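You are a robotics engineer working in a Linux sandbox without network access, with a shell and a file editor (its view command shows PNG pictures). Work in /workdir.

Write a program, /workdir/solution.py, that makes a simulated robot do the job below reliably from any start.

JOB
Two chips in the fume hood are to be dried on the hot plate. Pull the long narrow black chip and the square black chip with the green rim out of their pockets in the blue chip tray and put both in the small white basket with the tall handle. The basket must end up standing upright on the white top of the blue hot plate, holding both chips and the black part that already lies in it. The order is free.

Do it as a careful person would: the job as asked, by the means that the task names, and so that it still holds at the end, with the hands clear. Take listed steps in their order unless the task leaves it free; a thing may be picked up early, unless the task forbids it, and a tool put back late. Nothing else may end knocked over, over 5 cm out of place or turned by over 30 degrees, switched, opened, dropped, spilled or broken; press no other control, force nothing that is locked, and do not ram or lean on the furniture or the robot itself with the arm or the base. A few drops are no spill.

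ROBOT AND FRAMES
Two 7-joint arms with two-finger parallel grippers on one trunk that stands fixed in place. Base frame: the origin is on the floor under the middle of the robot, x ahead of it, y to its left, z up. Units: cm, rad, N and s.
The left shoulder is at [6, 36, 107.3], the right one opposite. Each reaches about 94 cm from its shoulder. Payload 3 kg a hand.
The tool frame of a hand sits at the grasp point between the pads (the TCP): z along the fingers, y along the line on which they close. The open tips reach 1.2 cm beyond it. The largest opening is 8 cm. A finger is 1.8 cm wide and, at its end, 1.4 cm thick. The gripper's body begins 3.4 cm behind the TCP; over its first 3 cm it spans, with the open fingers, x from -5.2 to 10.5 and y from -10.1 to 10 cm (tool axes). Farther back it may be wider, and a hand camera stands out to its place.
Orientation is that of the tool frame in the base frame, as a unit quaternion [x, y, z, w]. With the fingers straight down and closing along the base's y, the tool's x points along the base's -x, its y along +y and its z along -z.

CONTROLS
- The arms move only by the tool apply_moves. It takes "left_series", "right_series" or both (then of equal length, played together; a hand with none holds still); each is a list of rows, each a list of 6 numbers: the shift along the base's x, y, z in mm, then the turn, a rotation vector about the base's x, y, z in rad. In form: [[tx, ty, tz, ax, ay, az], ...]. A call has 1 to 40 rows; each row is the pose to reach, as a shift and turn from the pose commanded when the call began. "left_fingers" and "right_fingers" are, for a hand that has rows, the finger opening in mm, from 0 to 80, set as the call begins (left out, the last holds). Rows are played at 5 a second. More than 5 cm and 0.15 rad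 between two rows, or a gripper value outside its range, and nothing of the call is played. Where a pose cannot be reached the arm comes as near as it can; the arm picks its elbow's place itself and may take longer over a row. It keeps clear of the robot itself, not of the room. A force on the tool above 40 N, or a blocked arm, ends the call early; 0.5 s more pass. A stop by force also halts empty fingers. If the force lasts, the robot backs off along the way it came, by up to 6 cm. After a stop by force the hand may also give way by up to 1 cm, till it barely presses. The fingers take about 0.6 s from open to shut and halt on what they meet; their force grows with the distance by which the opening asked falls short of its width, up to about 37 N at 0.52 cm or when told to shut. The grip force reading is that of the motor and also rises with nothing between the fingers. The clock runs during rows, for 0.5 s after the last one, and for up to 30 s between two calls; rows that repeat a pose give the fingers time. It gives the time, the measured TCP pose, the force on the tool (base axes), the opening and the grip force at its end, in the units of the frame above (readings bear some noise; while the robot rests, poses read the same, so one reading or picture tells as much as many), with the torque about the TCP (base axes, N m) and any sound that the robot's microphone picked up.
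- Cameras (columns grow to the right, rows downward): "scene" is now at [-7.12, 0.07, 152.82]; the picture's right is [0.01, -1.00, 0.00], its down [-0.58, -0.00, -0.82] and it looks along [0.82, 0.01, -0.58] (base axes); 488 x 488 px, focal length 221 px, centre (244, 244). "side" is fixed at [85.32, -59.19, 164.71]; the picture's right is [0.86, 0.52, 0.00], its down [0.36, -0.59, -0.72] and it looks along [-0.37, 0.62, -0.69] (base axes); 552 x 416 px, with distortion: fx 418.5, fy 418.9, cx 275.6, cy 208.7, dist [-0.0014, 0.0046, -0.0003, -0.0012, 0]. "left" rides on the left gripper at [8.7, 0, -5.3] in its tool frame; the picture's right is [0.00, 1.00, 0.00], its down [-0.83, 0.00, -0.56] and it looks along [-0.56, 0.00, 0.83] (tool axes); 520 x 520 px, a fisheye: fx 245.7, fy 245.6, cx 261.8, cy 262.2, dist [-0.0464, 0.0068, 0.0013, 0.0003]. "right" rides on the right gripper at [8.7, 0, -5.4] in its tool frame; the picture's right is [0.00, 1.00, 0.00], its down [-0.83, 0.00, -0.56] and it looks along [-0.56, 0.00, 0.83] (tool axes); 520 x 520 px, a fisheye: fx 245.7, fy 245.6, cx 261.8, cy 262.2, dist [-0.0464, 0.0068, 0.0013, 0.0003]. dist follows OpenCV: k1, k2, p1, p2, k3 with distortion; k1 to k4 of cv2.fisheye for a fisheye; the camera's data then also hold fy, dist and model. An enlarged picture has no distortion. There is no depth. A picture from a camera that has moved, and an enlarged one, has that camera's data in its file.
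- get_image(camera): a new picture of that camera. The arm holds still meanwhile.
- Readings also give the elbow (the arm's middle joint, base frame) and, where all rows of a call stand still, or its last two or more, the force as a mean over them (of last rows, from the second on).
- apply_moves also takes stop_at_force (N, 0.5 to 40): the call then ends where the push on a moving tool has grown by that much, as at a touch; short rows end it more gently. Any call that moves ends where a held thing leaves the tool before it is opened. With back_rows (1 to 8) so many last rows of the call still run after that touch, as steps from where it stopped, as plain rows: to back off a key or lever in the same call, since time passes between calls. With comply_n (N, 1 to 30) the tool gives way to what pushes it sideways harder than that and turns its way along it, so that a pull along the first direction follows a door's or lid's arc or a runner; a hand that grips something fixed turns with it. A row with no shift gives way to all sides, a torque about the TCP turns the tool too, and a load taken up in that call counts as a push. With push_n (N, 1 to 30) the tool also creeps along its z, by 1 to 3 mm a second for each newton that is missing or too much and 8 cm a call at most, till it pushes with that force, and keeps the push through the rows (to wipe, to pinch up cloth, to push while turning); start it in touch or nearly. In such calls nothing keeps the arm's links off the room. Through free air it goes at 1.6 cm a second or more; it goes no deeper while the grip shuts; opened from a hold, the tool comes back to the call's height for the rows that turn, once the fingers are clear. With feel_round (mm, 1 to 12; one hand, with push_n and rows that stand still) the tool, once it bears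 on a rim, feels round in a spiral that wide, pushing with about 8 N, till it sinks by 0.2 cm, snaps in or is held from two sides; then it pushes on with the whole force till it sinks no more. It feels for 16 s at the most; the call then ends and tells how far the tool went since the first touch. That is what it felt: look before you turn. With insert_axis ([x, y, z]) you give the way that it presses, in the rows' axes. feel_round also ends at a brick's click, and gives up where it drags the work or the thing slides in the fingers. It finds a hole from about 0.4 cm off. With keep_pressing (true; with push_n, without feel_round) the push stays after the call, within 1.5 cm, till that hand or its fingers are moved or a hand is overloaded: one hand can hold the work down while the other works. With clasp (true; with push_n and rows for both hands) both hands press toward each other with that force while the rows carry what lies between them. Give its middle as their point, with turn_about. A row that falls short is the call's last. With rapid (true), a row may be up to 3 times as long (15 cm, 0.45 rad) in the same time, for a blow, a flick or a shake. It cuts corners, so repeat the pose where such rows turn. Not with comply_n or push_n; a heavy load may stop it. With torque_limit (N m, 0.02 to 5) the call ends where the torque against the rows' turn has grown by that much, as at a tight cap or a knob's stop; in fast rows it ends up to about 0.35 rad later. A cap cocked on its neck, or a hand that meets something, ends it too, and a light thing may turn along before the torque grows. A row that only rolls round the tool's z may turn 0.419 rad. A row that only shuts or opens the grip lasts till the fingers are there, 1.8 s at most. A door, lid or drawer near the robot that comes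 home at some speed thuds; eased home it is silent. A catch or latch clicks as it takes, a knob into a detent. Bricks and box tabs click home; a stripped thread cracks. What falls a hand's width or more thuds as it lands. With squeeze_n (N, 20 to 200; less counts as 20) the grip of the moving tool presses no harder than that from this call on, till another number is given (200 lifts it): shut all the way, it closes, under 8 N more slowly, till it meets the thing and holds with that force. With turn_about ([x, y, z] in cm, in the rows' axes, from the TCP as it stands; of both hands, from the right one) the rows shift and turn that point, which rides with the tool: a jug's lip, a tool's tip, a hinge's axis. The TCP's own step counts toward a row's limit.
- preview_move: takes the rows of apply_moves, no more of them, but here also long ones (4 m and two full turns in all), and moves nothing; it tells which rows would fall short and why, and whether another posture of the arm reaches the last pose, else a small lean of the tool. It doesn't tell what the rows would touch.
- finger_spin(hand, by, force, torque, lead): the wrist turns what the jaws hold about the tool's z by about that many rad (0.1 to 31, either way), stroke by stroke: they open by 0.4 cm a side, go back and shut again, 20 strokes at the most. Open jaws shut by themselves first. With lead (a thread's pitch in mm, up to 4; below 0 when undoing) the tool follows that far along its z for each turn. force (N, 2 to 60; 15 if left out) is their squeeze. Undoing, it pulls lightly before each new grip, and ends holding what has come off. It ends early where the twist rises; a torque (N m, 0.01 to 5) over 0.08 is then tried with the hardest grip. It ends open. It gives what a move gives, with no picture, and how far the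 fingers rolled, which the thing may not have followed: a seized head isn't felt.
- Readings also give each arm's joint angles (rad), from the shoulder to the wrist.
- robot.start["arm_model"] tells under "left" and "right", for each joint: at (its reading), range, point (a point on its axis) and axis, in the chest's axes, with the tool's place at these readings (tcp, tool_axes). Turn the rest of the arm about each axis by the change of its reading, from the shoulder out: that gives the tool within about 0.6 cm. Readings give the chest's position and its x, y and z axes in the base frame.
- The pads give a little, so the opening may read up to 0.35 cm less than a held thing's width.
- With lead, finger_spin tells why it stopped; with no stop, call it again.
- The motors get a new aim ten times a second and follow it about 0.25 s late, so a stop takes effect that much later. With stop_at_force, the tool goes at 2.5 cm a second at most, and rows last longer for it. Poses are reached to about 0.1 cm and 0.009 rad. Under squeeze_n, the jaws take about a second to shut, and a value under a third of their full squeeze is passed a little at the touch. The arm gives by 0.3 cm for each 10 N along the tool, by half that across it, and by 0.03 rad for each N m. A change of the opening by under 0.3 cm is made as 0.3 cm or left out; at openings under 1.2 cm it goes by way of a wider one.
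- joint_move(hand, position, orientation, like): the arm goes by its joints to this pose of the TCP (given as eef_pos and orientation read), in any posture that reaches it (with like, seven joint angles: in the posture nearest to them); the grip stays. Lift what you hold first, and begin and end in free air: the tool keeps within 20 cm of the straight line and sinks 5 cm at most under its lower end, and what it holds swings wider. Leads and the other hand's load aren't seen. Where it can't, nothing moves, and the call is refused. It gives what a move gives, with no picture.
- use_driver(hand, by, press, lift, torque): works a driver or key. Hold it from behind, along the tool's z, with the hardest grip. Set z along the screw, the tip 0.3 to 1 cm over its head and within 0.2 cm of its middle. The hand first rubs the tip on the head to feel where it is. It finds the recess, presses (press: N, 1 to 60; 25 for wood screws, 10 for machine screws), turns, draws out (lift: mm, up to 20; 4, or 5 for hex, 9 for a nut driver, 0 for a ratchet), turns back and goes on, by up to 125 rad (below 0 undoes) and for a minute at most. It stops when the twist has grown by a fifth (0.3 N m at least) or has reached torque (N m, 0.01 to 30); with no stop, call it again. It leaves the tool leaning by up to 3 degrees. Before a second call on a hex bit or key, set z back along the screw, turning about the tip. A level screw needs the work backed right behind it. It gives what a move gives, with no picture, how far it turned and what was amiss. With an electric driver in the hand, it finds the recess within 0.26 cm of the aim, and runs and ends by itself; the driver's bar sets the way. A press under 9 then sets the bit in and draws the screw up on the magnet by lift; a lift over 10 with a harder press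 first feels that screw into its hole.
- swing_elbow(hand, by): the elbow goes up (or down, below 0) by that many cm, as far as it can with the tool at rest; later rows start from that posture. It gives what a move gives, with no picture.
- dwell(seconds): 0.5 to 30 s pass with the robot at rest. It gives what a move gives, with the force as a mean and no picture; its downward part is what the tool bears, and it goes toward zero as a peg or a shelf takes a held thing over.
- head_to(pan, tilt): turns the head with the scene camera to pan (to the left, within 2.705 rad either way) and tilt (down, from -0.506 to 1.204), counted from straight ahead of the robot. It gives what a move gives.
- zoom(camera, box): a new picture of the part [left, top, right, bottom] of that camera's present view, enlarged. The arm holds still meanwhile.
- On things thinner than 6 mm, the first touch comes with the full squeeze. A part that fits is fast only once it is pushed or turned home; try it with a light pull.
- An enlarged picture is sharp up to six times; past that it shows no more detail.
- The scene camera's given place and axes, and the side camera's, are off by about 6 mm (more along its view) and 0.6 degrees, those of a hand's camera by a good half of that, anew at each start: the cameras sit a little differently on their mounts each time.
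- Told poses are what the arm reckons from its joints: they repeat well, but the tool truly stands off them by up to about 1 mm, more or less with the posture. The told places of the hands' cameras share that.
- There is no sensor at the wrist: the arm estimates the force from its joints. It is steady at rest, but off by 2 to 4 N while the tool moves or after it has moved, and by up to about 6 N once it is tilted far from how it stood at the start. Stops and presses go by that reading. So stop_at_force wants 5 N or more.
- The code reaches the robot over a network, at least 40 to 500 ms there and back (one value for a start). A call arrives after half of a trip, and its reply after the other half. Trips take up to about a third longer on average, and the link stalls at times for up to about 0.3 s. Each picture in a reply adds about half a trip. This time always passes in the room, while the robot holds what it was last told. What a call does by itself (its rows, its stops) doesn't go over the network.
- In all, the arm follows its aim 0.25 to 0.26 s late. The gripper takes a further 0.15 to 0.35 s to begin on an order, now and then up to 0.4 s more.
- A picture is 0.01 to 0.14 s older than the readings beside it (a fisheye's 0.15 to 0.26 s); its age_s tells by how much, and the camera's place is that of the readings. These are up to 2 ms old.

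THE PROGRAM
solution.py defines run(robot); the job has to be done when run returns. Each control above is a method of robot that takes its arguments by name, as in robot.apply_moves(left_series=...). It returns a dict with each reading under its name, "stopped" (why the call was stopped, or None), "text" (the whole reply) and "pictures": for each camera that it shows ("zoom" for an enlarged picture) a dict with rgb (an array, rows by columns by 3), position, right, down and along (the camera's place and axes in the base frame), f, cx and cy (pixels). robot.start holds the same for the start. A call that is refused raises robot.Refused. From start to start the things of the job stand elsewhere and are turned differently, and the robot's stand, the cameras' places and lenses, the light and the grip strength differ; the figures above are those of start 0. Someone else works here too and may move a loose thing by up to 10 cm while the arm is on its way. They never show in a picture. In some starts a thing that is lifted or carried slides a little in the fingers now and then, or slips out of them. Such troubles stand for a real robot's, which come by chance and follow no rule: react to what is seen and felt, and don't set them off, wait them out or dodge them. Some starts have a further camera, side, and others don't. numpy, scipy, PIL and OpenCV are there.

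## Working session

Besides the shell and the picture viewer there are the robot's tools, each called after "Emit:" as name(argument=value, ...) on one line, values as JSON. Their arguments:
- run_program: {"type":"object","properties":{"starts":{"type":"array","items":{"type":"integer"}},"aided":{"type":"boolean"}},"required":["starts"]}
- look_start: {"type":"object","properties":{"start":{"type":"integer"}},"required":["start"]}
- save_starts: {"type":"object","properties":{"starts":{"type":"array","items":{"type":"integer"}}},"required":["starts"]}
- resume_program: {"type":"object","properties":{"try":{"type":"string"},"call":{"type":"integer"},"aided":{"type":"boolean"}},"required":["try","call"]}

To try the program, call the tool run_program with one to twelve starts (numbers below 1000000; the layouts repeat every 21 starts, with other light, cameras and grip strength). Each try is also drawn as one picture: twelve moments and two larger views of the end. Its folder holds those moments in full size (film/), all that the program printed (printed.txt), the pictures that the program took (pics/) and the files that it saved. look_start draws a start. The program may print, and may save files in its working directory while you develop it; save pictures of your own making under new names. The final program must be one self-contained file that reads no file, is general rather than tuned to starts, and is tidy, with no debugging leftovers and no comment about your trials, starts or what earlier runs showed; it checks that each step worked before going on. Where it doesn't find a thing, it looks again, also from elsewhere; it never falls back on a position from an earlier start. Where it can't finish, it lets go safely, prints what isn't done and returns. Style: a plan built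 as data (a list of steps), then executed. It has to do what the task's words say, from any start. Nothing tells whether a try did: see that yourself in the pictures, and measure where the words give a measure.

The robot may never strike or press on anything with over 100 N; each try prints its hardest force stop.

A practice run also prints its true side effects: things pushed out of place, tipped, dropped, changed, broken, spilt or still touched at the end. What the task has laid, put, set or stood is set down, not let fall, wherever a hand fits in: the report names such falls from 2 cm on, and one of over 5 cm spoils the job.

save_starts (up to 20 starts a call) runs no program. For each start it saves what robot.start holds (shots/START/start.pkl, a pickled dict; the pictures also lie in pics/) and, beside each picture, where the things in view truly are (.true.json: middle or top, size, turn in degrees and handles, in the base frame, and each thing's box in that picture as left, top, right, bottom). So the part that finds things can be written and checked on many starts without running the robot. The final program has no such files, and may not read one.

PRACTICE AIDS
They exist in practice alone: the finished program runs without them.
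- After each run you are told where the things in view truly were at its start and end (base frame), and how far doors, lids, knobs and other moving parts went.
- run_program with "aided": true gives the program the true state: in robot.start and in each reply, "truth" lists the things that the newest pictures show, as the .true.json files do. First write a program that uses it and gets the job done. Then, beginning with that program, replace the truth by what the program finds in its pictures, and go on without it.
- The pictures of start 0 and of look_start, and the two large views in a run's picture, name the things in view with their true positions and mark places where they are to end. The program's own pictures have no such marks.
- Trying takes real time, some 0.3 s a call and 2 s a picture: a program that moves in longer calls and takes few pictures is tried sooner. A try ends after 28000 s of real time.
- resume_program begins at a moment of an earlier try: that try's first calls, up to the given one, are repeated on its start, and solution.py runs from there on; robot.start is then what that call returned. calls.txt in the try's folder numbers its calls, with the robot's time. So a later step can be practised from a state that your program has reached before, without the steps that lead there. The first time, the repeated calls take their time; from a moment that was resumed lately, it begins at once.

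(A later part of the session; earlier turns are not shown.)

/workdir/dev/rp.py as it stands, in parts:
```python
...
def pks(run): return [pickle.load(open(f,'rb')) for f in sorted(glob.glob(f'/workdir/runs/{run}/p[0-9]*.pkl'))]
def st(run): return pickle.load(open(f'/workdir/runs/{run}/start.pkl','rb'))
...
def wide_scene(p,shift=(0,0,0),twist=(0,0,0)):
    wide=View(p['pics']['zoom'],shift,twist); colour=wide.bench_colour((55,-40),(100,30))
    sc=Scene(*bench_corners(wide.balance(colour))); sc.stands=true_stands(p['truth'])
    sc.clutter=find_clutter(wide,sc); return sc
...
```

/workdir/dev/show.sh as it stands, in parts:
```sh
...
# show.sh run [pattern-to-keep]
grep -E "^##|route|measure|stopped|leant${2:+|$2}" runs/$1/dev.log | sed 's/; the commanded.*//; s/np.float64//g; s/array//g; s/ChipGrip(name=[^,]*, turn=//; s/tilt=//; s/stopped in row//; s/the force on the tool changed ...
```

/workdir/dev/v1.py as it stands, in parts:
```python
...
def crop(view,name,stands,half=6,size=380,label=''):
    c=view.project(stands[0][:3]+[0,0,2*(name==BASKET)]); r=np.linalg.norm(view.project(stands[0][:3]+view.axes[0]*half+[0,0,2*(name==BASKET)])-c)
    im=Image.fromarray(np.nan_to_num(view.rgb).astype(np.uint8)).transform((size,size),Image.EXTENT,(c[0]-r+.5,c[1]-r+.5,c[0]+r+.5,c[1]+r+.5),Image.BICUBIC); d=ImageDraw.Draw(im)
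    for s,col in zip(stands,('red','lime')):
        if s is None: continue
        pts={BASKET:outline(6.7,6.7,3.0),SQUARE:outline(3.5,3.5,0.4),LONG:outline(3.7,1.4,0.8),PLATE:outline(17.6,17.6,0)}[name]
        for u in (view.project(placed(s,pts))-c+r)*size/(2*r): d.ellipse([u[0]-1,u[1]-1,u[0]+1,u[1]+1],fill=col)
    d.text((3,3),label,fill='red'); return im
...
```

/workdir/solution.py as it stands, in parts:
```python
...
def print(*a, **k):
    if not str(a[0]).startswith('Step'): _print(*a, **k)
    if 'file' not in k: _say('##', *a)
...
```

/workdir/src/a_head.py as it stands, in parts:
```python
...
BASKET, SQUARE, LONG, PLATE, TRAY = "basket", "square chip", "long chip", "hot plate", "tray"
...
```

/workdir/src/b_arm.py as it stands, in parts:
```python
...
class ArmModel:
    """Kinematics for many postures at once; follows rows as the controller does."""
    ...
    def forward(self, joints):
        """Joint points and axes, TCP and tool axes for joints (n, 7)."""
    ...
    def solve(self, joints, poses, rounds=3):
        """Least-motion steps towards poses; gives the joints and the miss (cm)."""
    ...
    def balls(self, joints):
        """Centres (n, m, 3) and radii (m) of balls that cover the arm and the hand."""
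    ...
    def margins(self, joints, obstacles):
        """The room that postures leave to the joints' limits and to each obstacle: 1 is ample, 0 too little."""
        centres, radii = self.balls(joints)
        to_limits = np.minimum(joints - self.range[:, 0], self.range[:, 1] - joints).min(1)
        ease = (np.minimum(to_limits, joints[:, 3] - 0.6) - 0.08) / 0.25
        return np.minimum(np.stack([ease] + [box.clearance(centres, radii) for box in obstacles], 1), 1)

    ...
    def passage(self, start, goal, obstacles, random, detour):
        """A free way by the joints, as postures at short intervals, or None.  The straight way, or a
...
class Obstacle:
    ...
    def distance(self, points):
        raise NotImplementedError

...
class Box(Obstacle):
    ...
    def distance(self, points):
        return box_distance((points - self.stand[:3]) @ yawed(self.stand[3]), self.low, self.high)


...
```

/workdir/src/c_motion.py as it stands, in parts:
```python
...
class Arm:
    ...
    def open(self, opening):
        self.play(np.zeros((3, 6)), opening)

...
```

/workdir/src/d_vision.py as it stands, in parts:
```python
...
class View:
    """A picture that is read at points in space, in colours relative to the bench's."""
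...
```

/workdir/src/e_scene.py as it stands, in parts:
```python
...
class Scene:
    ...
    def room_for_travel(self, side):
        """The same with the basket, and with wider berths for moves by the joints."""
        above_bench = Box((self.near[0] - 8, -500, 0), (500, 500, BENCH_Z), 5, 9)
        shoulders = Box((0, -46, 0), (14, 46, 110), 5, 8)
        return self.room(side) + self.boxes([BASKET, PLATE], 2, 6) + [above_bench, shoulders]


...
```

```bash
cd /workdir && grep -v -E "^  [0-9]+ |truth" runs/035_start5024/dev.log | sed 's/np.float64//g; s/array//g' | head -64 | cut -c1-330
```

```text
      find hot plate zoom span 67 score 0.93 [58.9  17.65 97.   -1.86]
      find tray zoom span 67 score 0.91 [ 48.8  -10.15  87.5    0.  ]
      find basket zoom span 6 score 0.91 [  71.1   -35.83   87.5  -145.86]
      find square chip zoom span 6 score 1.07 [ 46.06 -15.15  87.9   -1.14]
      find long chip zoom span 6 score 0.77 [51.93 -6.62 87.9  94.14]
    survey {'hot ': ([58.9, 17.7, 97.0, -1.9], [-1.1, 0.7, -2]), 'tray': ([48.8, -10.1, 87.5, 0.0], None), 'bask': ([71.1, -35.8, 87.5, -145.9], [-2.2, 1.1, -1]), 'squa': ([46.1, -15.1, 87.9, -1.1], [-1.4, 0.9, -1]), 'long': ([51.9, -6.6, 87.9, 94.1], [-1.1, 0.8, 4])}
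## Step: check the head's camera against a hand's
    route left (0, 0, 10, 17) margin 1.00 [ 1.31  0.57 -0.58  1.57  0.34  1.11  0.65] cpu 3
      find square chip fish span 12 score 0.83 [ 47.45 -16.09  87.9    0.  ]
    measure left square chip found [ 47.45 -16.09  87.9    0.  ] ERR [-0.05 -0.09  0.  ]
## Setback: joint_move was refused: it found no way there; nothing moved
      find hot plate zoom span 67 score 0.93 [58.9  17.65 97.   -1.86]
      find tray zoom span 67 score 0.91 [ 48.8  -10.15  87.5    0.  ]
      find basket zoom span 6 score 0.91 [  71.12  -35.8    87.5  -145.14]
      find square chip zoom span 6 score 1.07 [ 46.06 -15.17  87.9   -0.39]
      find long chip zoom span 6 score 0.76 [51.99 -6.66 87.9  91.5 ]
    survey {'hot ': ([58.9, 17.7, 97.0, -1.9], [-1.1, 0.7, -2]), 'tray': ([48.8, -10.1, 87.5, 0.0], None), 'bask': ([71.1, -35.8, 87.5, -145.1], [-2.2, 1.1, 0]), 'squa': ([46.1, -15.2, 87.9, -0.4], [-1.4, 0.8, 0]), 'long': ([52.0, -6.7, 87.9, 91.5], [-1.0, 0.7, 2])}
## Step: check the head's camera against a hand's
    route left (-40, 0, 10, 17) margin 0.95 [ 0.03  0.7   0.93  1.56 -0.59  1.18  0.38] cpu 13
## Setback: the left arm finds no free way
      find hot plate zoom span 67 score 0.93 [58.9  17.65 97.   -1.5 ]
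      find tray zoom span 67 score 0.91 [ 48.8  -10.15  87.5    0.  ]
      find basket zoom span 6 score 0.91 [  71.12  -35.82   87.5  -145.5 ]
      find square chip zoom span 6 score 1.07 [ 46.06 -15.17  87.9   -0.36]
      find long chip zoom span 6 score 0.77 [51.93 -6.62 87.9  94.14]
    survey {'hot ': ([58.9, 17.7, 97.0, -1.5], [-1.1, 0.7, -2]), 'tray': ([48.8, -10.1, 87.5, 0.0], None), 'bask': ([71.1, -35.8, 87.5, -145.5], [-2.2, 1.1, 0]), 'squa': ([46.1, -15.2, 87.9, -0.4], [-1.4, 0.8, 0]), 'long': ([51.9, -6.6, 87.9, 94.1], [-1.1, 0.8, 4])}
## Step: check the head's camera against a hand's
    route left (0, 0, 10, 17) margin 1.00 [ 1.31  0.57 -0.58  1.57  0.34  1.11  0.65] cpu 25
      find square chip fish span 12 score 0.85 [ 47.41 -16.01  87.9    0.  ]
    measure left square chip found [ 47.41 -16.01  87.9    0.  ] ERR [-0.09 -0.01  0.  ]
## Setback: joint_move was refused: it found no way there; nothing moved
      find hot plate zoom span 67 score 0.93 [58.9  17.65 97.   -1.86]
      find tray zoom span 67 score 0.91 [ 48.8  -10.15  87.5    0.  ]
      find basket zoom span 6 score 0.91 [  71.1   -35.83   87.5  -145.5 ]
      find square chip zoom span 6 score 1.08 [ 46.06 -15.17  87.9   -0.36]
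      find long chip zoom span 6 score 0.76 [51.93 -6.62 87.9  94.86]
    survey {'hot ': ([58.9, 17.7, 97.0, -1.9], [-1.1, 0.7, -2]), 'tray': ([48.8, -10.1, 87.5, 0.0], None), 'bask': ([71.1, -35.8, 87.5, -145.5], [-2.2, 1.1, 0]), 'squa': ([46.1, -15.2, 87.9, -0.4], [-1.4, 0.8, 0]), 'long': ([51.9, -6.6, 87.9, 94.9], [-1.1, 0.8, 5])}
## Step: stand the basket within easy reach
    route right (([ 63.  , -15.  ,  87.5 , -49.89]), 180, 50, (95.6140603351763)) margin 0.57 [-1.89  0.78  1.73  2.43 -0.38  0.25 -0.62] cpu 42
      find basket fish span 6 score 0.82 [  73.23  -36.83   87.5  -145.86]
    measure right basket found [  73.23  -36.83   87.5  -145.86] ERR [-0.06  0.12 -0.86]
## Setback: the basket is not where it was
      find hot plate zoom span 67 score 0.93 [58.9  17.65 97.   -1.5 ]
      find tray zoom span 67 score 0.91 [ 48.8  -10.15  87.5    0.  ]
      find basket zoom span 6 score 0.92 [  71.12  -35.8    87.5  -145.14]
      find square chip zoom span 6 score 1.07 [ 46.06 -15.17  87.9   -0.36]
      find long chip zoom span 6 score 0.76 [52.02 -6.56 87.9  96.75]
    survey {'hot ': ([58.9, 17.7, 97.0, -1.5], [-1.1, 0.7, -2]), 'tray': ([48.8, -10.1, 87.5, 0.0], None), 'bask': ([71.1, -35.8, 87.5, -145.1], [-2.2, 1.1, 0]), 'squa': ([46.1, -15.2, 87.9, -0.4], [-1.4, 0.8, 0]), 'long': ([52.0, -6.6, 87.9, 96.8], [-1.0, 0.8, 7])}
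## Step: lay the long chip in the basket
    route right (ChipGrip(name='long chip', turn=270, tilt=25.0), 40, False) margin 0.24 [ 1.51  0.16 -0.96  2.34 -0.2   0.32  0.63] cpu 50
      find long chip fish span 6 score 0.82 [53.24 -7.24 87.9  93.  ]
    measure right long chip found [53.24 -7.24 87.9  93.  ] ERR [0.24 0.16 3.  ]
      find basket zoom span 22 score -4.30 no
      find basket fish span 6 score 0.95 [ 73.32 -36.95  87.5  124.89]
    measure right basket found [ 73.32 -36.95  87.5  124.89] ERR [ 0.04 -0.01 -0.11]
## Setback: the basket is not where it was
      find hot plate zoom span 67 score 0.93 [58.9  17.65 97.   -1.5 ]
      find tray zoom span 67 score 0.91 [ 48.8  -10.85  87.5   -0.39]
      find basket zoom span 6 score 0.92 [  71.13  -35.83   87.5  -145.5 ]
      find square chip zoom span 6 score 1.04 [ 46.04 -15.68  87.9   -2.25]
      find long chip zoom span 6 score 0.78 [51.86 -6.55 87.9  94.5 ]
    survey {'hot ': ([58.9, 17.7, 97.0, -1.5], [-1.1, 0.7, -2]), 'tray': ([48.8, -10.9, 87.5, -0.4], None), 'bask': ([71.1, -35.8, 87.5, -145.5], [-2.2, 1.1, 0]), 'squa': ([46.0, -15.7, 87.9, -2.2], [-1.5, 0.8, -1]), 'long': ([51.9, -6.5, 87.9, 94.5], [-1.1, 0.8, 2])}
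## Step: lay the long chip in the basket
    route right (ChipGrip(name='long chip', turn=270, tilt=25.0), 40, False) margin 0.23 [ 1.53  0.15 -0.98  2.34 -0.23  0.33  0.71] cpu 56
```

```bash
cd /workdir && grep -B14 -A6 "was blocked" runs/035_start5012/dev.log | head -34 | sed 's/np.float64//g; s/array//g'| cut -c1-260; echo; grep -B16 -A8 "stopped" runs/035_start5028/dev.log | sed 's/np.float64//g; s/array//g'| cut -c1-230 | head -70
```

```text
      find square chip zoom span 6 score 1.05 [47.51 -1.81 87.9  -0.39]
      find long chip zoom span 6 score 0.84 [52.22  7.19 87.9  79.11]
    survey {'hot ': ([60.0, 31.1, 97.0, -2.2], [-0.0, -0.9, -2]), 'tray': ([50.3, 3.2, 87.5, 0.0], None), 'bask': ([73.8, -21.3, 87.5, 133.1], [0.3, -1.3, 0]), 'squa': ([47.5, -1.8, 87.9, -0.4], [0.0, -0.8, 0]), 'long': ([52.2, 7.2, 87.9, 79.1], [0.4, -0.8, 7]
      find hot plate zoom span 64 score 0.92 [59.75 31.85 97.    0.  ]
      find tray zoom span 64 score 0.92 [50.    4.05 87.5   0.  ]
      find basket zoom span 6 score 0.94 [ 73.5  -20.37  87.5  133.14]
      find square chip zoom span 6 score 1.07 [47.29 -1.01 87.9  -0.75]
      find long chip zoom span 6 score 0.83 [51.99  8.01 87.9  79.14]
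    survey {'hot ': ([59.7, 31.9, 97.0, 0.0], [-0.3, -0.1, 0]), 'tray': ([50.0, 4.1, 87.5, 0.0], None), 'bask': ([73.5, -20.4, 87.5, 133.1], [-0.1, -0.3, 0]), 'squa': ([47.3, -1.0, 87.9, -0.8], [-0.2, -0.0, -1]), 'long': ([52.0, 8.0, 87.9, 79.1], [0.2, 0.0, 7]
## Step: stand the basket within easy reach
    route right (([ 69.5 ,   4.  ,  87.5 , 106.63]), 0, 20, (-26.512612995223094)) margin 1.00 [-0.42  0.89  1.01  1.07 -0.39  1.63 -1.91] cpu 24
  34 joint r t=64.8 [21.21, -53.14, 110.66] F [1.3, 1.6, -0.1] w 7.99 g 0.0   
  35 joint r t=66.7 [23.86, -54.25, 107.67] F [2.5, 0.4, -1.0] w 7.99 g 0.1   
  36 joint r t=68.8 [25.71, -53.91, 105.24] F [3.2, 1.9, -0.3] w 7.99 g 0.0   
  37 joint r t=71.3 [35.09, -56.01, 105.3] F [3.1, 2.0, -0.5] w 7.99 g 0.0  stopped (right hand): the arm was blocked (hand on something outside); the commanded pose is now the measured one ['the right wrist leant on something, up to 26 N']
## Setback: the right arm was stopped on its way: stopped (right hand): the arm was blocked (hand on something outside); the commanded pose is now the measured one
  39 joint r t=75.0 [21.71, -50.12, 104.97] F [1.9, 1.5, -0.8] w 7.99 g 0.1   
  40 joint r t=76.6 [23.58, -47.46, 107.87] F [2.7, 1.6, -0.4] w 7.99 g 0.1   
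  41 joint r t=78.3 [23.5, -48.54, 110.87] F [1.8, 1.7, -0.3] w 7.99 g 0.1   
  42 joint r t=80.0 [21.15, -50.15, 112.74] F [0.8, 1.0, -0.3] w 7.99 g 0.0   
  43 joint r t=81.8 [22.06, -41.99, 114.03] F [0.2, -0.1, 0.5] w 7.99 g 0.0   
      find hot plate zoom span 64 score 0.93 [59.8  32.   97.   -1.86]

      truth power module [71.0, -27.2, 91.6] -178.0 tilt 0
  46 apply l t=82.2 [66.87, -26.95, 105.44] F [-0.6, 0.8, 0.5] w 0.77 g 35.5   
      truth dipping basket [70.4, -10.0, 98.4] -104.0 tilt 0
      truth power module [71.1, -9.4, 91.7] -104.0 tilt 0
  47 apply l t=86.0 [69.6, -13.19, 105.44] F [-0.9, 1.4, 2.4] w 0.77 g 35.7   
      truth dipping basket [69.6, 1.4, 98.2] -34.0 tilt 0
      truth power module [69.3, 2.3, 91.5] -34.0 tilt 0
  48 apply l t=89.7 [72.18, -0.3, 105.31] F [-0.4, 2.4, 2.2] w 0.77 g 35.7   
      truth dipping basket [69.5, 1.3, 98.3] -35.0 tilt 0
      truth power module [69.3, 2.2, 91.7] -34.0 tilt 0
  49 apply l t=90.9 [72.2, -0.38, 105.44] F [-1.4, 3.3, 1.1] w 0.77 g 35.8   
      truth dipping basket [69.6, 1.5, 98.3] -35.0 tilt 0
      truth power module [69.4, 2.4, 91.7] -34.0 tilt 0
  50 apply l t=92.2 [72.21, -0.29, 105.44] F [-0.3, 2.3, 1.1] w 0.77 g 36.0   
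      truth dipping basket [69.6, 1.4, 95.3] -34.0 tilt 0
      truth power module [69.3, 2.3, 88.6] -34.0 tilt 0
  51 apply l t=94.8 [72.29, -0.29, 102.37] F [-0.4, 0.0, 2.5] w 0.77 g 36.2 {'stop_at_force': 8} stopped in row 8 (left hand): the force on the tool changed by as much as was asked; the commanded pose now lies on the row's line, a
      truth dipping basket [69.6, 1.5, 95.2] -34.0 tilt 0
  52 apply l t=96.2 [72.3, -0.28, 102.37] F [-0.3, 0.6, 6.5] w 0.77 g 36.0   
      truth dipping basket [69.6, 1.4, 95.2] -34.0 tilt 0
  53 apply l t=97.6 [72.29, -0.29, 102.37] F [-0.3, 0.1, 2.9] w 0.77 g 36.2   
  54 apply l t=99.7 [72.29, -0.29, 102.37] F [-0.4, 0.1, 2.4] w 4.37 g 0.0 {'left_fingers': 44.0}  
  55 apply l t=101.4 [70.69, -2.58, 103.67] F [-0.1, 1.4, 2.6] w 4.37 g 0.1   
  56 apply l t=103.8 [70.49, -2.86, 109.42] F [-1.6, 2.7, 1.2] w 4.37 g 0.0   
  57 joint l t=106.9 [56.38, -1.79, 107.93] F [0.7, 2.9, 2.4] w 4.37 g 0.0   
--
  107 joint r t=196.2 [43.33, -24.75, 104.38] F [-1.2, 0.7, -0.5] w 8.0 g 0.0   
  108 joint r t=197.9 [49.93, -17.07, 99.07] F [-2.0, 0.0, -1.1] w 8.0 g 0.1   
  109 joint r t=199.5 [57.58, -6.46, 98.18] F [-0.5, 0.8, -2.9] w 8.0 g 0.1   
  111 apply r t=202.7 [57.55, -6.47, 98.16] F [-0.9, 0.6, -3.2] w 4.2 g 0.0 {'right_fingers': 41.5}  
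      find square chip fish span 6 score 0.83 [52.73 -6.72 87.9   1.5 ]
    measure right square chip found [52.73 -6.72 87.9   1.5 ] ERR [ 0.13 -0.02 -1.5 ]
  113 apply r t=205.2 [53.04, -6.66, 91.36] F [-0.9, -0.6, -0.4] w 4.2 g 0.0   
  114 apply r t=206.9 [53.04, -6.69, 89.98] F [-0.4, 0.3, -1.1] w 4.2 g 0.1 {'stop_at_force': 8}  
  115 apply r t=208.3 [53.04, -6.74, 89.74] F [-1.2, 0.3, -0.2] w 4.2 g 0.1   
  116 apply r t=209.8 [53.02, -6.72, 89.67] F [-1.1, -0.4, 1.9] w 4.2 g 0.2   
  117 apply r t=211.3 [53.02, -6.72, 89.64] F [-1.7, -1.6, 7.7] w 4.2 g 0.0   
      truth ball grid chip [52.6, -6.6, 88.1] -87.0 tilt 0
      truth chip tray [55.1, -1.7, 87.8] -89.0 tilt 0
  118 apply r t=212.7 [53.02, -6.7, 89.63] F [-1.9, -2.2, 10.0] w 4.2 g 0.1   
      truth ball grid chip [52.7, -6.5, 88.1] -87.0 tilt 0
      truth chip tray [55.2, -1.5, 87.8] -89.0 tilt 0
  119 apply r t=214.0 [53.05, -6.68, 89.68] F [0.1, -1.4, -0.9] w 3.7 g 0.0 {'right_fingers': 0.0} stopped in row 1 (right hand): the force on the tool passed its limit at 40 N (the readings are from after the stop); the commanded
      truth ball grid chip [52.7, -6.6, 88.1] -87.0 tilt 0
      truth chip tray [55.2, -1.6, 87.8] -89.0 tilt 0
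  120 apply r t=215.7 [53.06, -6.68, 90.27] F [-1.3, -0.8, -1.6] w 4.0 g 0.0   
  121 apply r t=217.8 [54.64, -6.66, 90.14] F [-0.4, 0.6, -0.8] w 4.0 g 0.1   
## Setback: the fingers do not hold the square chip
  122 apply r t=220.0 [54.65, -6.69, 97.18] F [0.7, 1.1, -2.6] w 4.0 g 0.0   
  123 joint r t=223.2 [52.49, -17.54, 99.39] F [0.7, -0.5, -1.0] w 4.0 g 0.1   
  124 joint r t=224.9 [47.02, -27.06, 102.71] F [-2.1, 1.6, 1.3] w 4.0 g 0.0   
--
      truth ball grid chip [52.8, -8.0, 98.3] -89.0 tilt 7
  159 apply l t=286.1 [52.69, -9.47, 99.48] F [-0.8, 1.0, 1.5] w 3.41 g 19.7   
      truth ball grid chip [65.5, 4.0, 100.6] -35.0 tilt 41
  160 apply l t=290.0 [65.95, 3.5, 102.45] F [-1.2, -0.4, 2.5] w 3.4 g 20.0   
      truth ball grid chip [65.5, 4.0, 100.7] -35.0 tilt 41
  161 apply l t=291.2 [65.95, 3.49, 102.57] F [-0.7, -0.5, 0.8] w 3.4 g 20.2   
      truth ball grid chip [65.5, 3.9, 100.7] -35.0 tilt 41
      find basket fish span 6 score 0.92 [ 69.23   1.5   87.5  145.86]
    measure left basket found [ 69.23   1.5   87.5  145.86] ERR [-0.29  0.04 -0.14]
      truth ball grid chip [69.3, 1.7, 94.5] -33.0 tilt 55
  163 apply l t=293.9 [69.37, 1.47, 96.45] F [-1.6, 0.6, 1.1] w 3.4 g 19.8   
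      truth ball grid chip [69.3, 1.6, 94.5] -34.0 tilt 55
      find basket fish span 22 score 0.67 [ 69.25   1.48  87.5  145.5 ]
    measure left basket found [ 69.25   1.48  87.5  145.5 ] ERR [-0.27  0.02 -0.5 ]
      truth long chip [69.5, 1.5, 89.7] 144.0 tilt 0
      truth ball grid chip [69.4, 1.6, 91.7] -34.0 tilt 54
  165 apply l t=297.2 [69.4, 1.4, 93.61] F [-1.5, 2.2, 2.7] w 3.4 g 19.6 {'stop_at_force': 8} stopped in row 8 (left hand): the force on the tool changed by as much as was asked; the commanded pose now lies on the row's line, as f
      truth long chip [69.5, 1.4, 89.7] 144.0 tilt 0
```

```bash
cd /workdir && sed -n '1,/Setback: the left arm finds/p' runs/035_start5024/dev.log | grep -E "^  [0-9]+ joint|Setback|Step" | cut -c1-100; cat > dev/probe.py <<'E'
def run(robot):
    s = robot.start
    for h in ('right',):
        print({k: v for k, v in s.items() if k.startswith(h)})
    for cam in ('side', 'scene', 'right'):
        try: r = robot.get_image(camera=cam)
        except robot.Refused as e: print(e)
    robot.head_to(pan=-0.8, tilt=0.4); robot.get_image(camera='scene')
E
cp dev/probe.py solution.py
```

```text
## Step: check the head's camera against a hand's
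  13 joint l t=19.0 [24.75, 28.43, 126.8] F [0.3, 3.3, 1.2] w 7.99 g 0.1   
  14 joint l t=20.9 [26.91, 10.62, 115.7] F [0.0, 1.7, 3.8] w 7.99 g 0.0   
  15 joint l t=22.6 [31.04, -0.27, 104.5] F [-1.3, 2.1, 1.3] w 7.99 g 0.0   
  16 joint l t=24.1 [38.3, -10.02, 98.63] F [0.1, 1.4, 1.6] w 7.99 g 0.0   
  17 joint l t=25.5 [51.79, -15.19, 99.32] F [-2.4, 1.0, -1.0] w 7.99 g 0.2   
  20 joint l t=30.8 [32.64, -9.66, 97.51] F [0.6, 0.8, 1.0] w 7.99 g 0.0   
  21 joint l t=32.5 [30.23, 6.02, 102.36] F [0.5, 2.2, 0.9] w 7.99 g 0.0   
  22 joint l t=34.5 [27.76, 16.43, 115.23] F [0.3, 0.3, -0.9] w 7.99 g 0.0   
## Setback: joint_move was refused: it found no way there; nothing moved
  24 joint l t=37.6 [27.8, 22.7, 118.03] F [-1.0, 0.7, 0.6] w 7.99 g 0.1   
  25 joint l t=38.7 [27.24, 28.65, 120.12] F [-2.7, 0.3, -1.3] w 7.99 g 0.0   
  26 joint l t=40.0 [26.11, 34.42, 121.76] F [-0.6, 0.9, 1.6] w 7.99 g 0.0   
  27 joint l t=41.2 [23.66, 39.63, 123.3] F [-1.9, 1.7, 0.1] w 7.99 g 0.1   
  28 joint l t=42.3 [21.97, 42.0, 113.97] F [0.7, 1.8, 2.8] w 7.99 g 0.0   
## Step: check the head's camera against a hand's
## Setback: the left arm finds no free way
```

Emit:
resume_program(try="035_start5012", call=37, aided=true)

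```text
start 5012: the program ran to its end; ended at 76 s after 5 calls; force stops 0; side effects: none; picture: runs/036_start5012/film.png
truly, at the start (base frame, cm): long chip middle [51.8, 8.0, 88.5], turned 72.0 degrees; dipping basket middle [73.5, -20.0, 95.2], turned 133.0 degrees; ball grid chip middle [47.5, -1.0, 88.1], turned -90.0 degrees; blue hot plate top top [60.0, 32.0, 97.0], turned -90.0 degrees; blue hot plate heat dial middle [46.7, 25.6, 92.2], turned to 0.0 degrees (shut 0.0, open 240.0)
truly, at the end (base frame, cm): long chip middle [51.8, 8.0, 88.5], turned 72.0 degrees; dipping basket middle [73.5, -20.0, 95.2], turned 133.0 degrees; ball grid chip middle [47.5, -1.0, 88.1], turned -90.0 degrees; blue hot plate top top [60.0, 32.0, 97.0], turned -90.0 degrees; beaker middle [56.0, -52.0, 91.1], turned -60.0 degrees; blue hot plate power switch middle [47.2, 39.4, 92.5], turned to -13.0 degrees (shut -13.0, open 13.0); blue hot plate plug middle [34.8, 72.4, 103.0], turned -90.0 degrees; blue hot plate cord middle [44.0, 58.3, 89.6]; blue hot plate heat dial middle [46.7, 25.6, 92.2], turned to 0.0 degrees (shut 0.0, open 240.0); beaker middle [70.0, -38.0, 92.3], turned -90.0 degrees; blue hot plate middle [59.0, 32.0, 92.2], turned -90.0 degrees
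truly, parts that move: blue hot plate heat dial turns from 0 (shut) to 240 (open) degrees: 0 at the start, 0 to 0 on the way, 0 at the end; blue hot plate power switch turns from -13 (shut) to 13 (open) degrees: -13 at the start, -13 to -13 on the way, -13 at the end; second fume hood right socket flap turns from 0 (shut) to 120 (open) degrees: 0 at the start, 0 to 0 on the way, 0 at the end
{'right_eef_pos': [35.11, -56.0, 105.3], 'right_orientation': [-0.216, 0.69, 0.41, -0.555], 'right_wrist_force': [3.1, 2.0, -0.5], 'right_wrist_torque': [0.02, 0.07, 0.4], 'right_gripper_width': 7.99, 'right_grasp_force': 0.0, 'right_joint angles': [-0.929, 0.457, 0.496, 1.845, -0.234, 2.429, -0.913], 'right_elbow': [21.4, -50.0, 132.5]}
```

```bash
cd /workdir && cat > dev/t10.py <<'E'
from rp import *
run='035_start5012'; hand='right'
P=[p for p in pks(run) if p['control']=='zoom' and p['n']<34 and p['args']['box'][2]-p['args']['box'][0]>150]
p=P[-1]; sc=wide_scene(p); print(sc.near,sc.far)
m=ArmModel(hand,st(run)); q=np.array(p['reading'][hand+'_joint angles']); J=np.array([-0.42,0.89,1.01,1.07,-0.39,1.63,-1.91])
obs=sc.room_for_travel(m.side)
Q=np.array([[-0.929, 0.457, 0.496, 1.845, -0.234, 2.429, -0.913]])
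print('stop',m.margins(Q,obs)); c,r=m.balls(Q); d=obs[2].distance(c)-r; i=d[0].argmin(); print(i,c[0,i],r[i],d[0,i]); print(m.forward(Q)[0])
for k,o in (('new',obs),('old',obs[:-1])):
    t0=time.time(); way=m.passage(q,J,o,np.random.default_rng(0),False); print(k,time.time()-t0)
    W=np.array([q]+way); pts,ax,tcp,tool=m.forward(W); M=m.margins(W,obs)
    for w,t,R,g in zip(W,tcp,tool,M): print('   ',w,t,'z',R[:,2],g[-1].round(2),g.min().round(2),g.argmin())
E
cd dev; python3 t10.py; cd ..; python3 - <<'E'
from PIL import Image
import glob
fs=sorted(glob.glob('/workdir/runs/036_start5012/pics/*.png')); print(fs)
W=Image.new('RGB',(1560,520))
fs=[f for f in fs if 'right' not in f]
for i,f in enumerate(fs[-3:]):
    a=Image.open(f).convert('RGB'); a.thumbnail((520,520)); W.paste(a,(520*i,0))
W.save('/tmp/s.png')
E
```

```text
[ 38.5 -74.5] [115.  65.]
stop [[1.   1.   0.5  0.39 1.   1.   1.   1.   1.   1.   1.   1.   1.   1.   1.  ]]
11 [ 30.19 -55.15 134.76] 6.0 2.1819489015338345
[[[  6.   -36.   107.29]
  [  6.   -36.   107.29]
  [ 14.35 -47.17 135.65]
  [ 21.39 -50.03 132.45]
  [ 54.2  -62.78 115.03]
  [ 54.2  -62.78 115.03]
  [ 44.58 -59.2  105.72]]]
new 4.392701148986816
    [-0.08 -1.37 -0.14  2.81 -0.15  1.7  -0.13] [ 22.   -41.98 114.05] z [ 0. -0. -1.] 0.94 0.6 0
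    [-0.45 -1.06 -0.23  2.47 -0.13  1.87 -0.49] [ 18.91 -51.18 121.46] z [-0.08  0.15 -0.99] 1.0 1.0 0
    [-0.8  -0.8  -0.12  2.46 -0.1   1.89 -0.82] [ 17.48 -55.   117.55] z [-0.26  0.3  -0.92] 1.0 1.0 0
    [-1.13 -0.22  0.4   2.51 -0.17  1.86 -1.13] [ 19.84 -54.52 102.51] z [-0.77  0.42 -0.49] 0.75 0.75 14
    [-1.42  0.53  1.04  1.83  0.16  2.32 -1.65] [ 40.15 -49.33 109.91] z [-0.77  0.61 -0.19] 1.0 0.64 6
    [-0.92  0.71  1.03  1.45 -0.12  1.97 -1.78] [ 58.86 -39.72 106.58] z [-0.64  0.35 -0.69] 1.0 0.49 3
    [-0.42  0.89  1.01  1.07 -0.39  1.63 -1.91] [ 74.36 -21.12 107.18] z [-0.24  0.25 -0.94] 1.0 0.75 11
old 4.747314691543579
    [-0.08 -1.37 -0.14  2.81 -0.15  1.7  -0.13] [ 22.   -41.98 114.05] z [ 0. -0. -1.] 0.94 0.6 0
    [-0.51 -1.07 -0.13  2.64 -0.05  1.9  -0.5 ] [ 18.5  -46.63 115.45] z [-0.24  0.23 -0.94] 0.4 0.4 14
    [-0.89 -0.53  0.11  2.59  0.17  2.15 -0.86] [ 19.4  -44.22 110.31] z [-0.53  0.7  -0.47] -0.48 -0.48 14
    [-1.2   0.04  0.47  2.34  0.28  2.43 -1.26] [ 25.47 -45.96 110.4 ] z [-0.6   0.79  0.11] 1.0 0.73 6
    [-1.19  0.59  0.87  1.66  0.34  2.4  -1.57] [ 45.16 -47.38 112.02] z [-0.75  0.65 -0.1 ] 1.0 0.66 6
    [-0.42  0.89  1.01  1.07 -0.39  1.63 -1.91] [ 74.36 -21.12 107.18] z [-0.24  0.25 -0.94] 1.0 0.75 11
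['/workdir/runs/036_start5012/pics/048_side.png', '/workdir/runs/036_start5012/pics/049_scene.png', '/workdir/runs/036_start5012/pics/050_right.png', '/workdir/runs/036_start5012/pics/052_scene.png']
```

View /tmp/s.png

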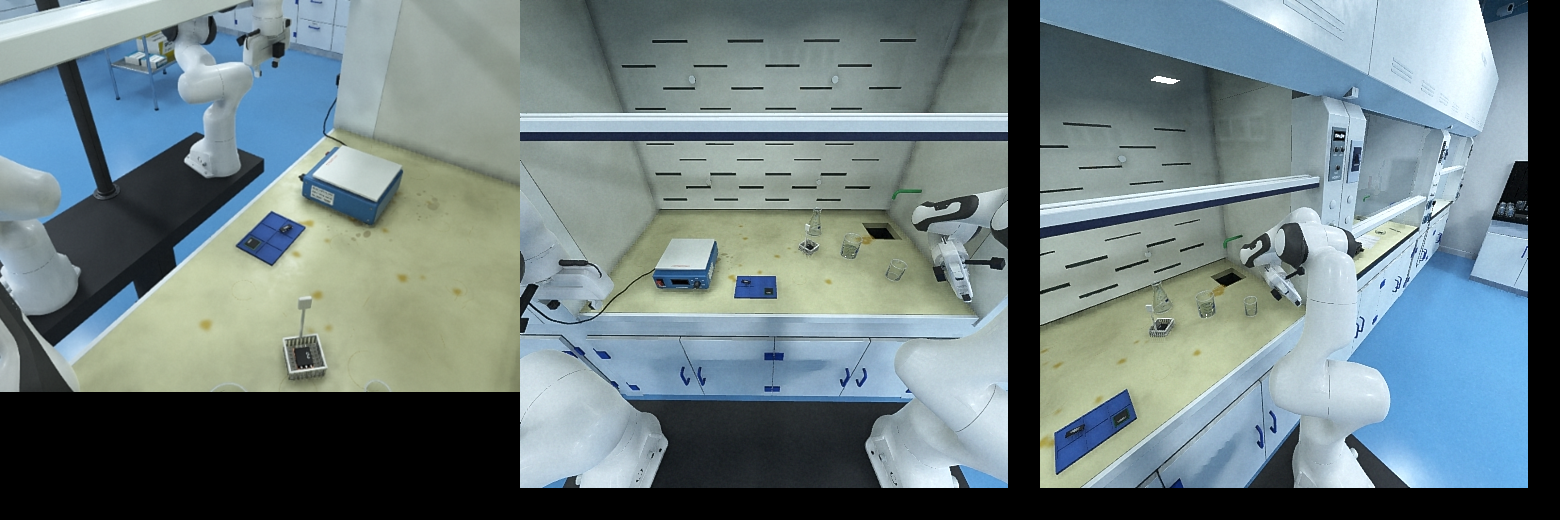

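```bash
cd /workdir && cat > dev/t11.py <<'E'
from rp import *
from PIL import ImageDraw
ims=[]
for run in ('035_start5012','030_start73','035_start5014'):
    P=pks(run); p=P[0]; pic=p['pics']['scene']; T=p['truth']; 
    print(run, T['blue hot plate top']['top'], pic['position'])
    a=Image.fromarray(pic['rgb']).crop((318,140,488,340)).resize((510,600),Image.BICUBIC); d=ImageDraw.Draw(a)
    for x in range(320,488,20): d.text(((x-318)*3,0),str(x),fill='red'); d.line([(x-318)*3,10,(x-318)*3,18],fill='red')
    for y in range(160,340,20): d.text((0,(y-140)*3),str(y),fill='red'); d.line([20,(y-140)*3,28,(y-140)*3],fill='red')
    ims.append(np.array(a))
Image.fromarray(np.hstack(ims)).save('/tmp/s.png')
E
cd dev; python3 t11.py
```

```text
035_start5012 [60.0, 32.0, 97.0] [ -7.26  -0.   152.49]
030_start73 [80.0, 2.0, 97.0] [ -7.25   0.01 152.51]
035_start5014 [75.0, 27.0, 97.0] [ -7.26   0.01 152.48]
```

View /tmp/s.png

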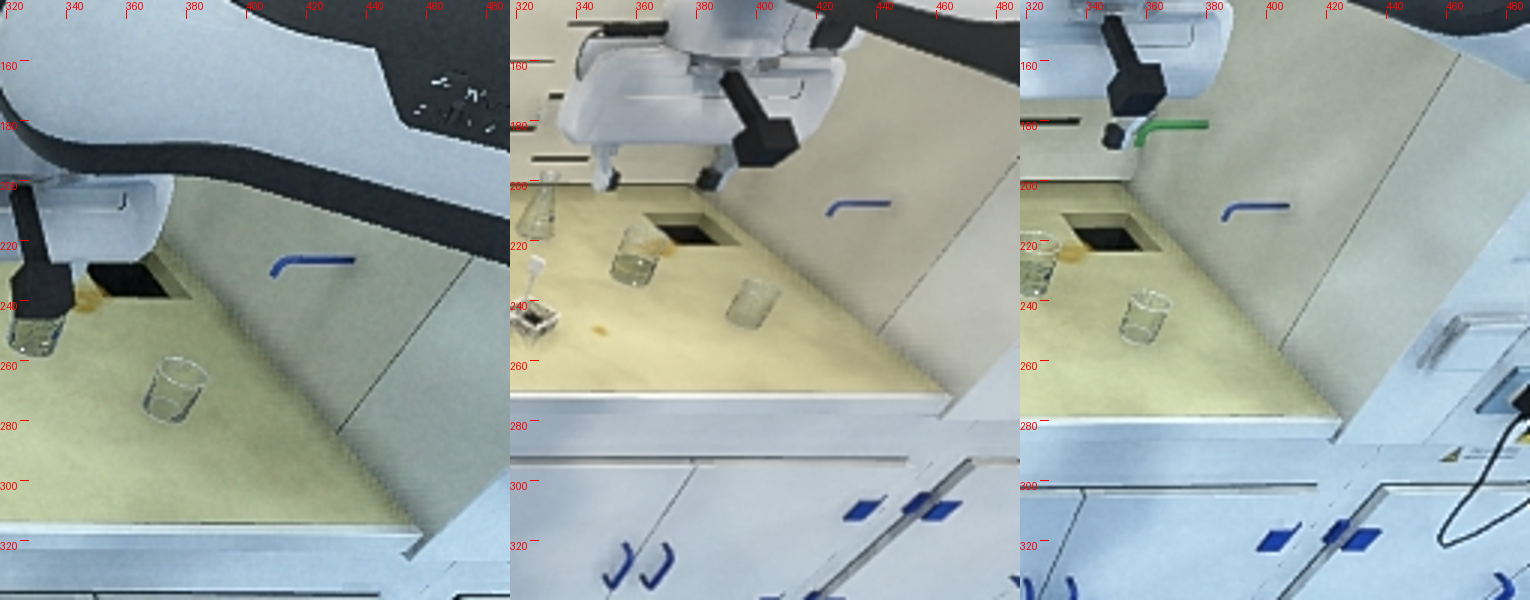

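```bash
cd /workdir && cat > dev/t11.py <<'E'
from rp import *
D={'035_start5012':[(436,227),(409,231)],'030_start73':[(445,208),(424,211)],'035_start5014':[(408,209),(386,213),(381,181),(357,188)]}
R={}
for run,px in D.items():
    p=pks(run)[0]; pic=p['pics']['scene']; P=np.array(p['truth']['blue hot plate top']['top'])*[1,1,0]; v=View(pic)
    for k,(u,w) in enumerate(px):
        d=np.array([(u-pic['cx'])/pic['f'],(w-pic['cy'])/pic['f'],1])@v.axes; R.setdefault(k,[]).append((v.position-P,d/np.linalg.norm(d)))
for k in (0,1):
    A=sum(np.eye(3)-np.outer(d,d) for o,d in R[k]); b=sum((np.eye(3)-np.outer(d,d))@o for o,d in R[k]); print(k,np.linalg.solve(A,b))
for k in (0,2):
  for o,d in R[k]: print(k,o+d*(-105-o[1])/d[1])
x=(lambda o,d:o+d*(-105-o[1])/d[1])(*R[2][0])[0]; o,d=R[3][0]; print(o+d*(x-o[0])/d[0])
# bench corners relative to the plate, over runs
for run in sorted(glob.glob('/workdir/runs/035_*'))[:12]:
    run=run.split('/')[-1]
    p=next(p for p in pks(run) if p['control']=='zoom'); sc=wide_scene(p); P=sc.stands[PLATE][:2]; print(run,sc.near-P,sc.far-P)
E
cd dev; python3 t11.py
```

```text
0 [ -6.8  -94.16 112.95]
1 [ -4.79 -87.64 110.14]
0 [   2.27 -105.    107.78]
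0 [   2.71 -105.    107.65]
0 [   6.94 -105.    105.58]
2 [  34.22 -105.    109.03]
[ 34.22 -92.69 104.86]
035_start5009 [ -22.5 -103. ] [53.5 36. ]
035_start5012 [ -21.5 -106.5] [55. 33.]
035_start5013 [ -20.5 -107.5] [56. 33.]
035_start5014 [ -21.5 -102.5] [54.5 36. ]
035_start5015 [ -22.5 -102. ] [53.  35.5]
035_start5016 [ -21.5 -103. ] [54.5 35.5]
035_start5017 [ -22.5 -104. ] [53. 35.]
035_start5018 [ -20. -105.] [57. 35.]
035_start5019 [ -20.5 -105.5] [56. 35.]
035_start5020 [ -22. -104.] [54. 35.]
035_start5024 [ -24. -103.] [51.5 35. ]
035_start5028 [ -22.  -103.5] [53.5 34.5]
```

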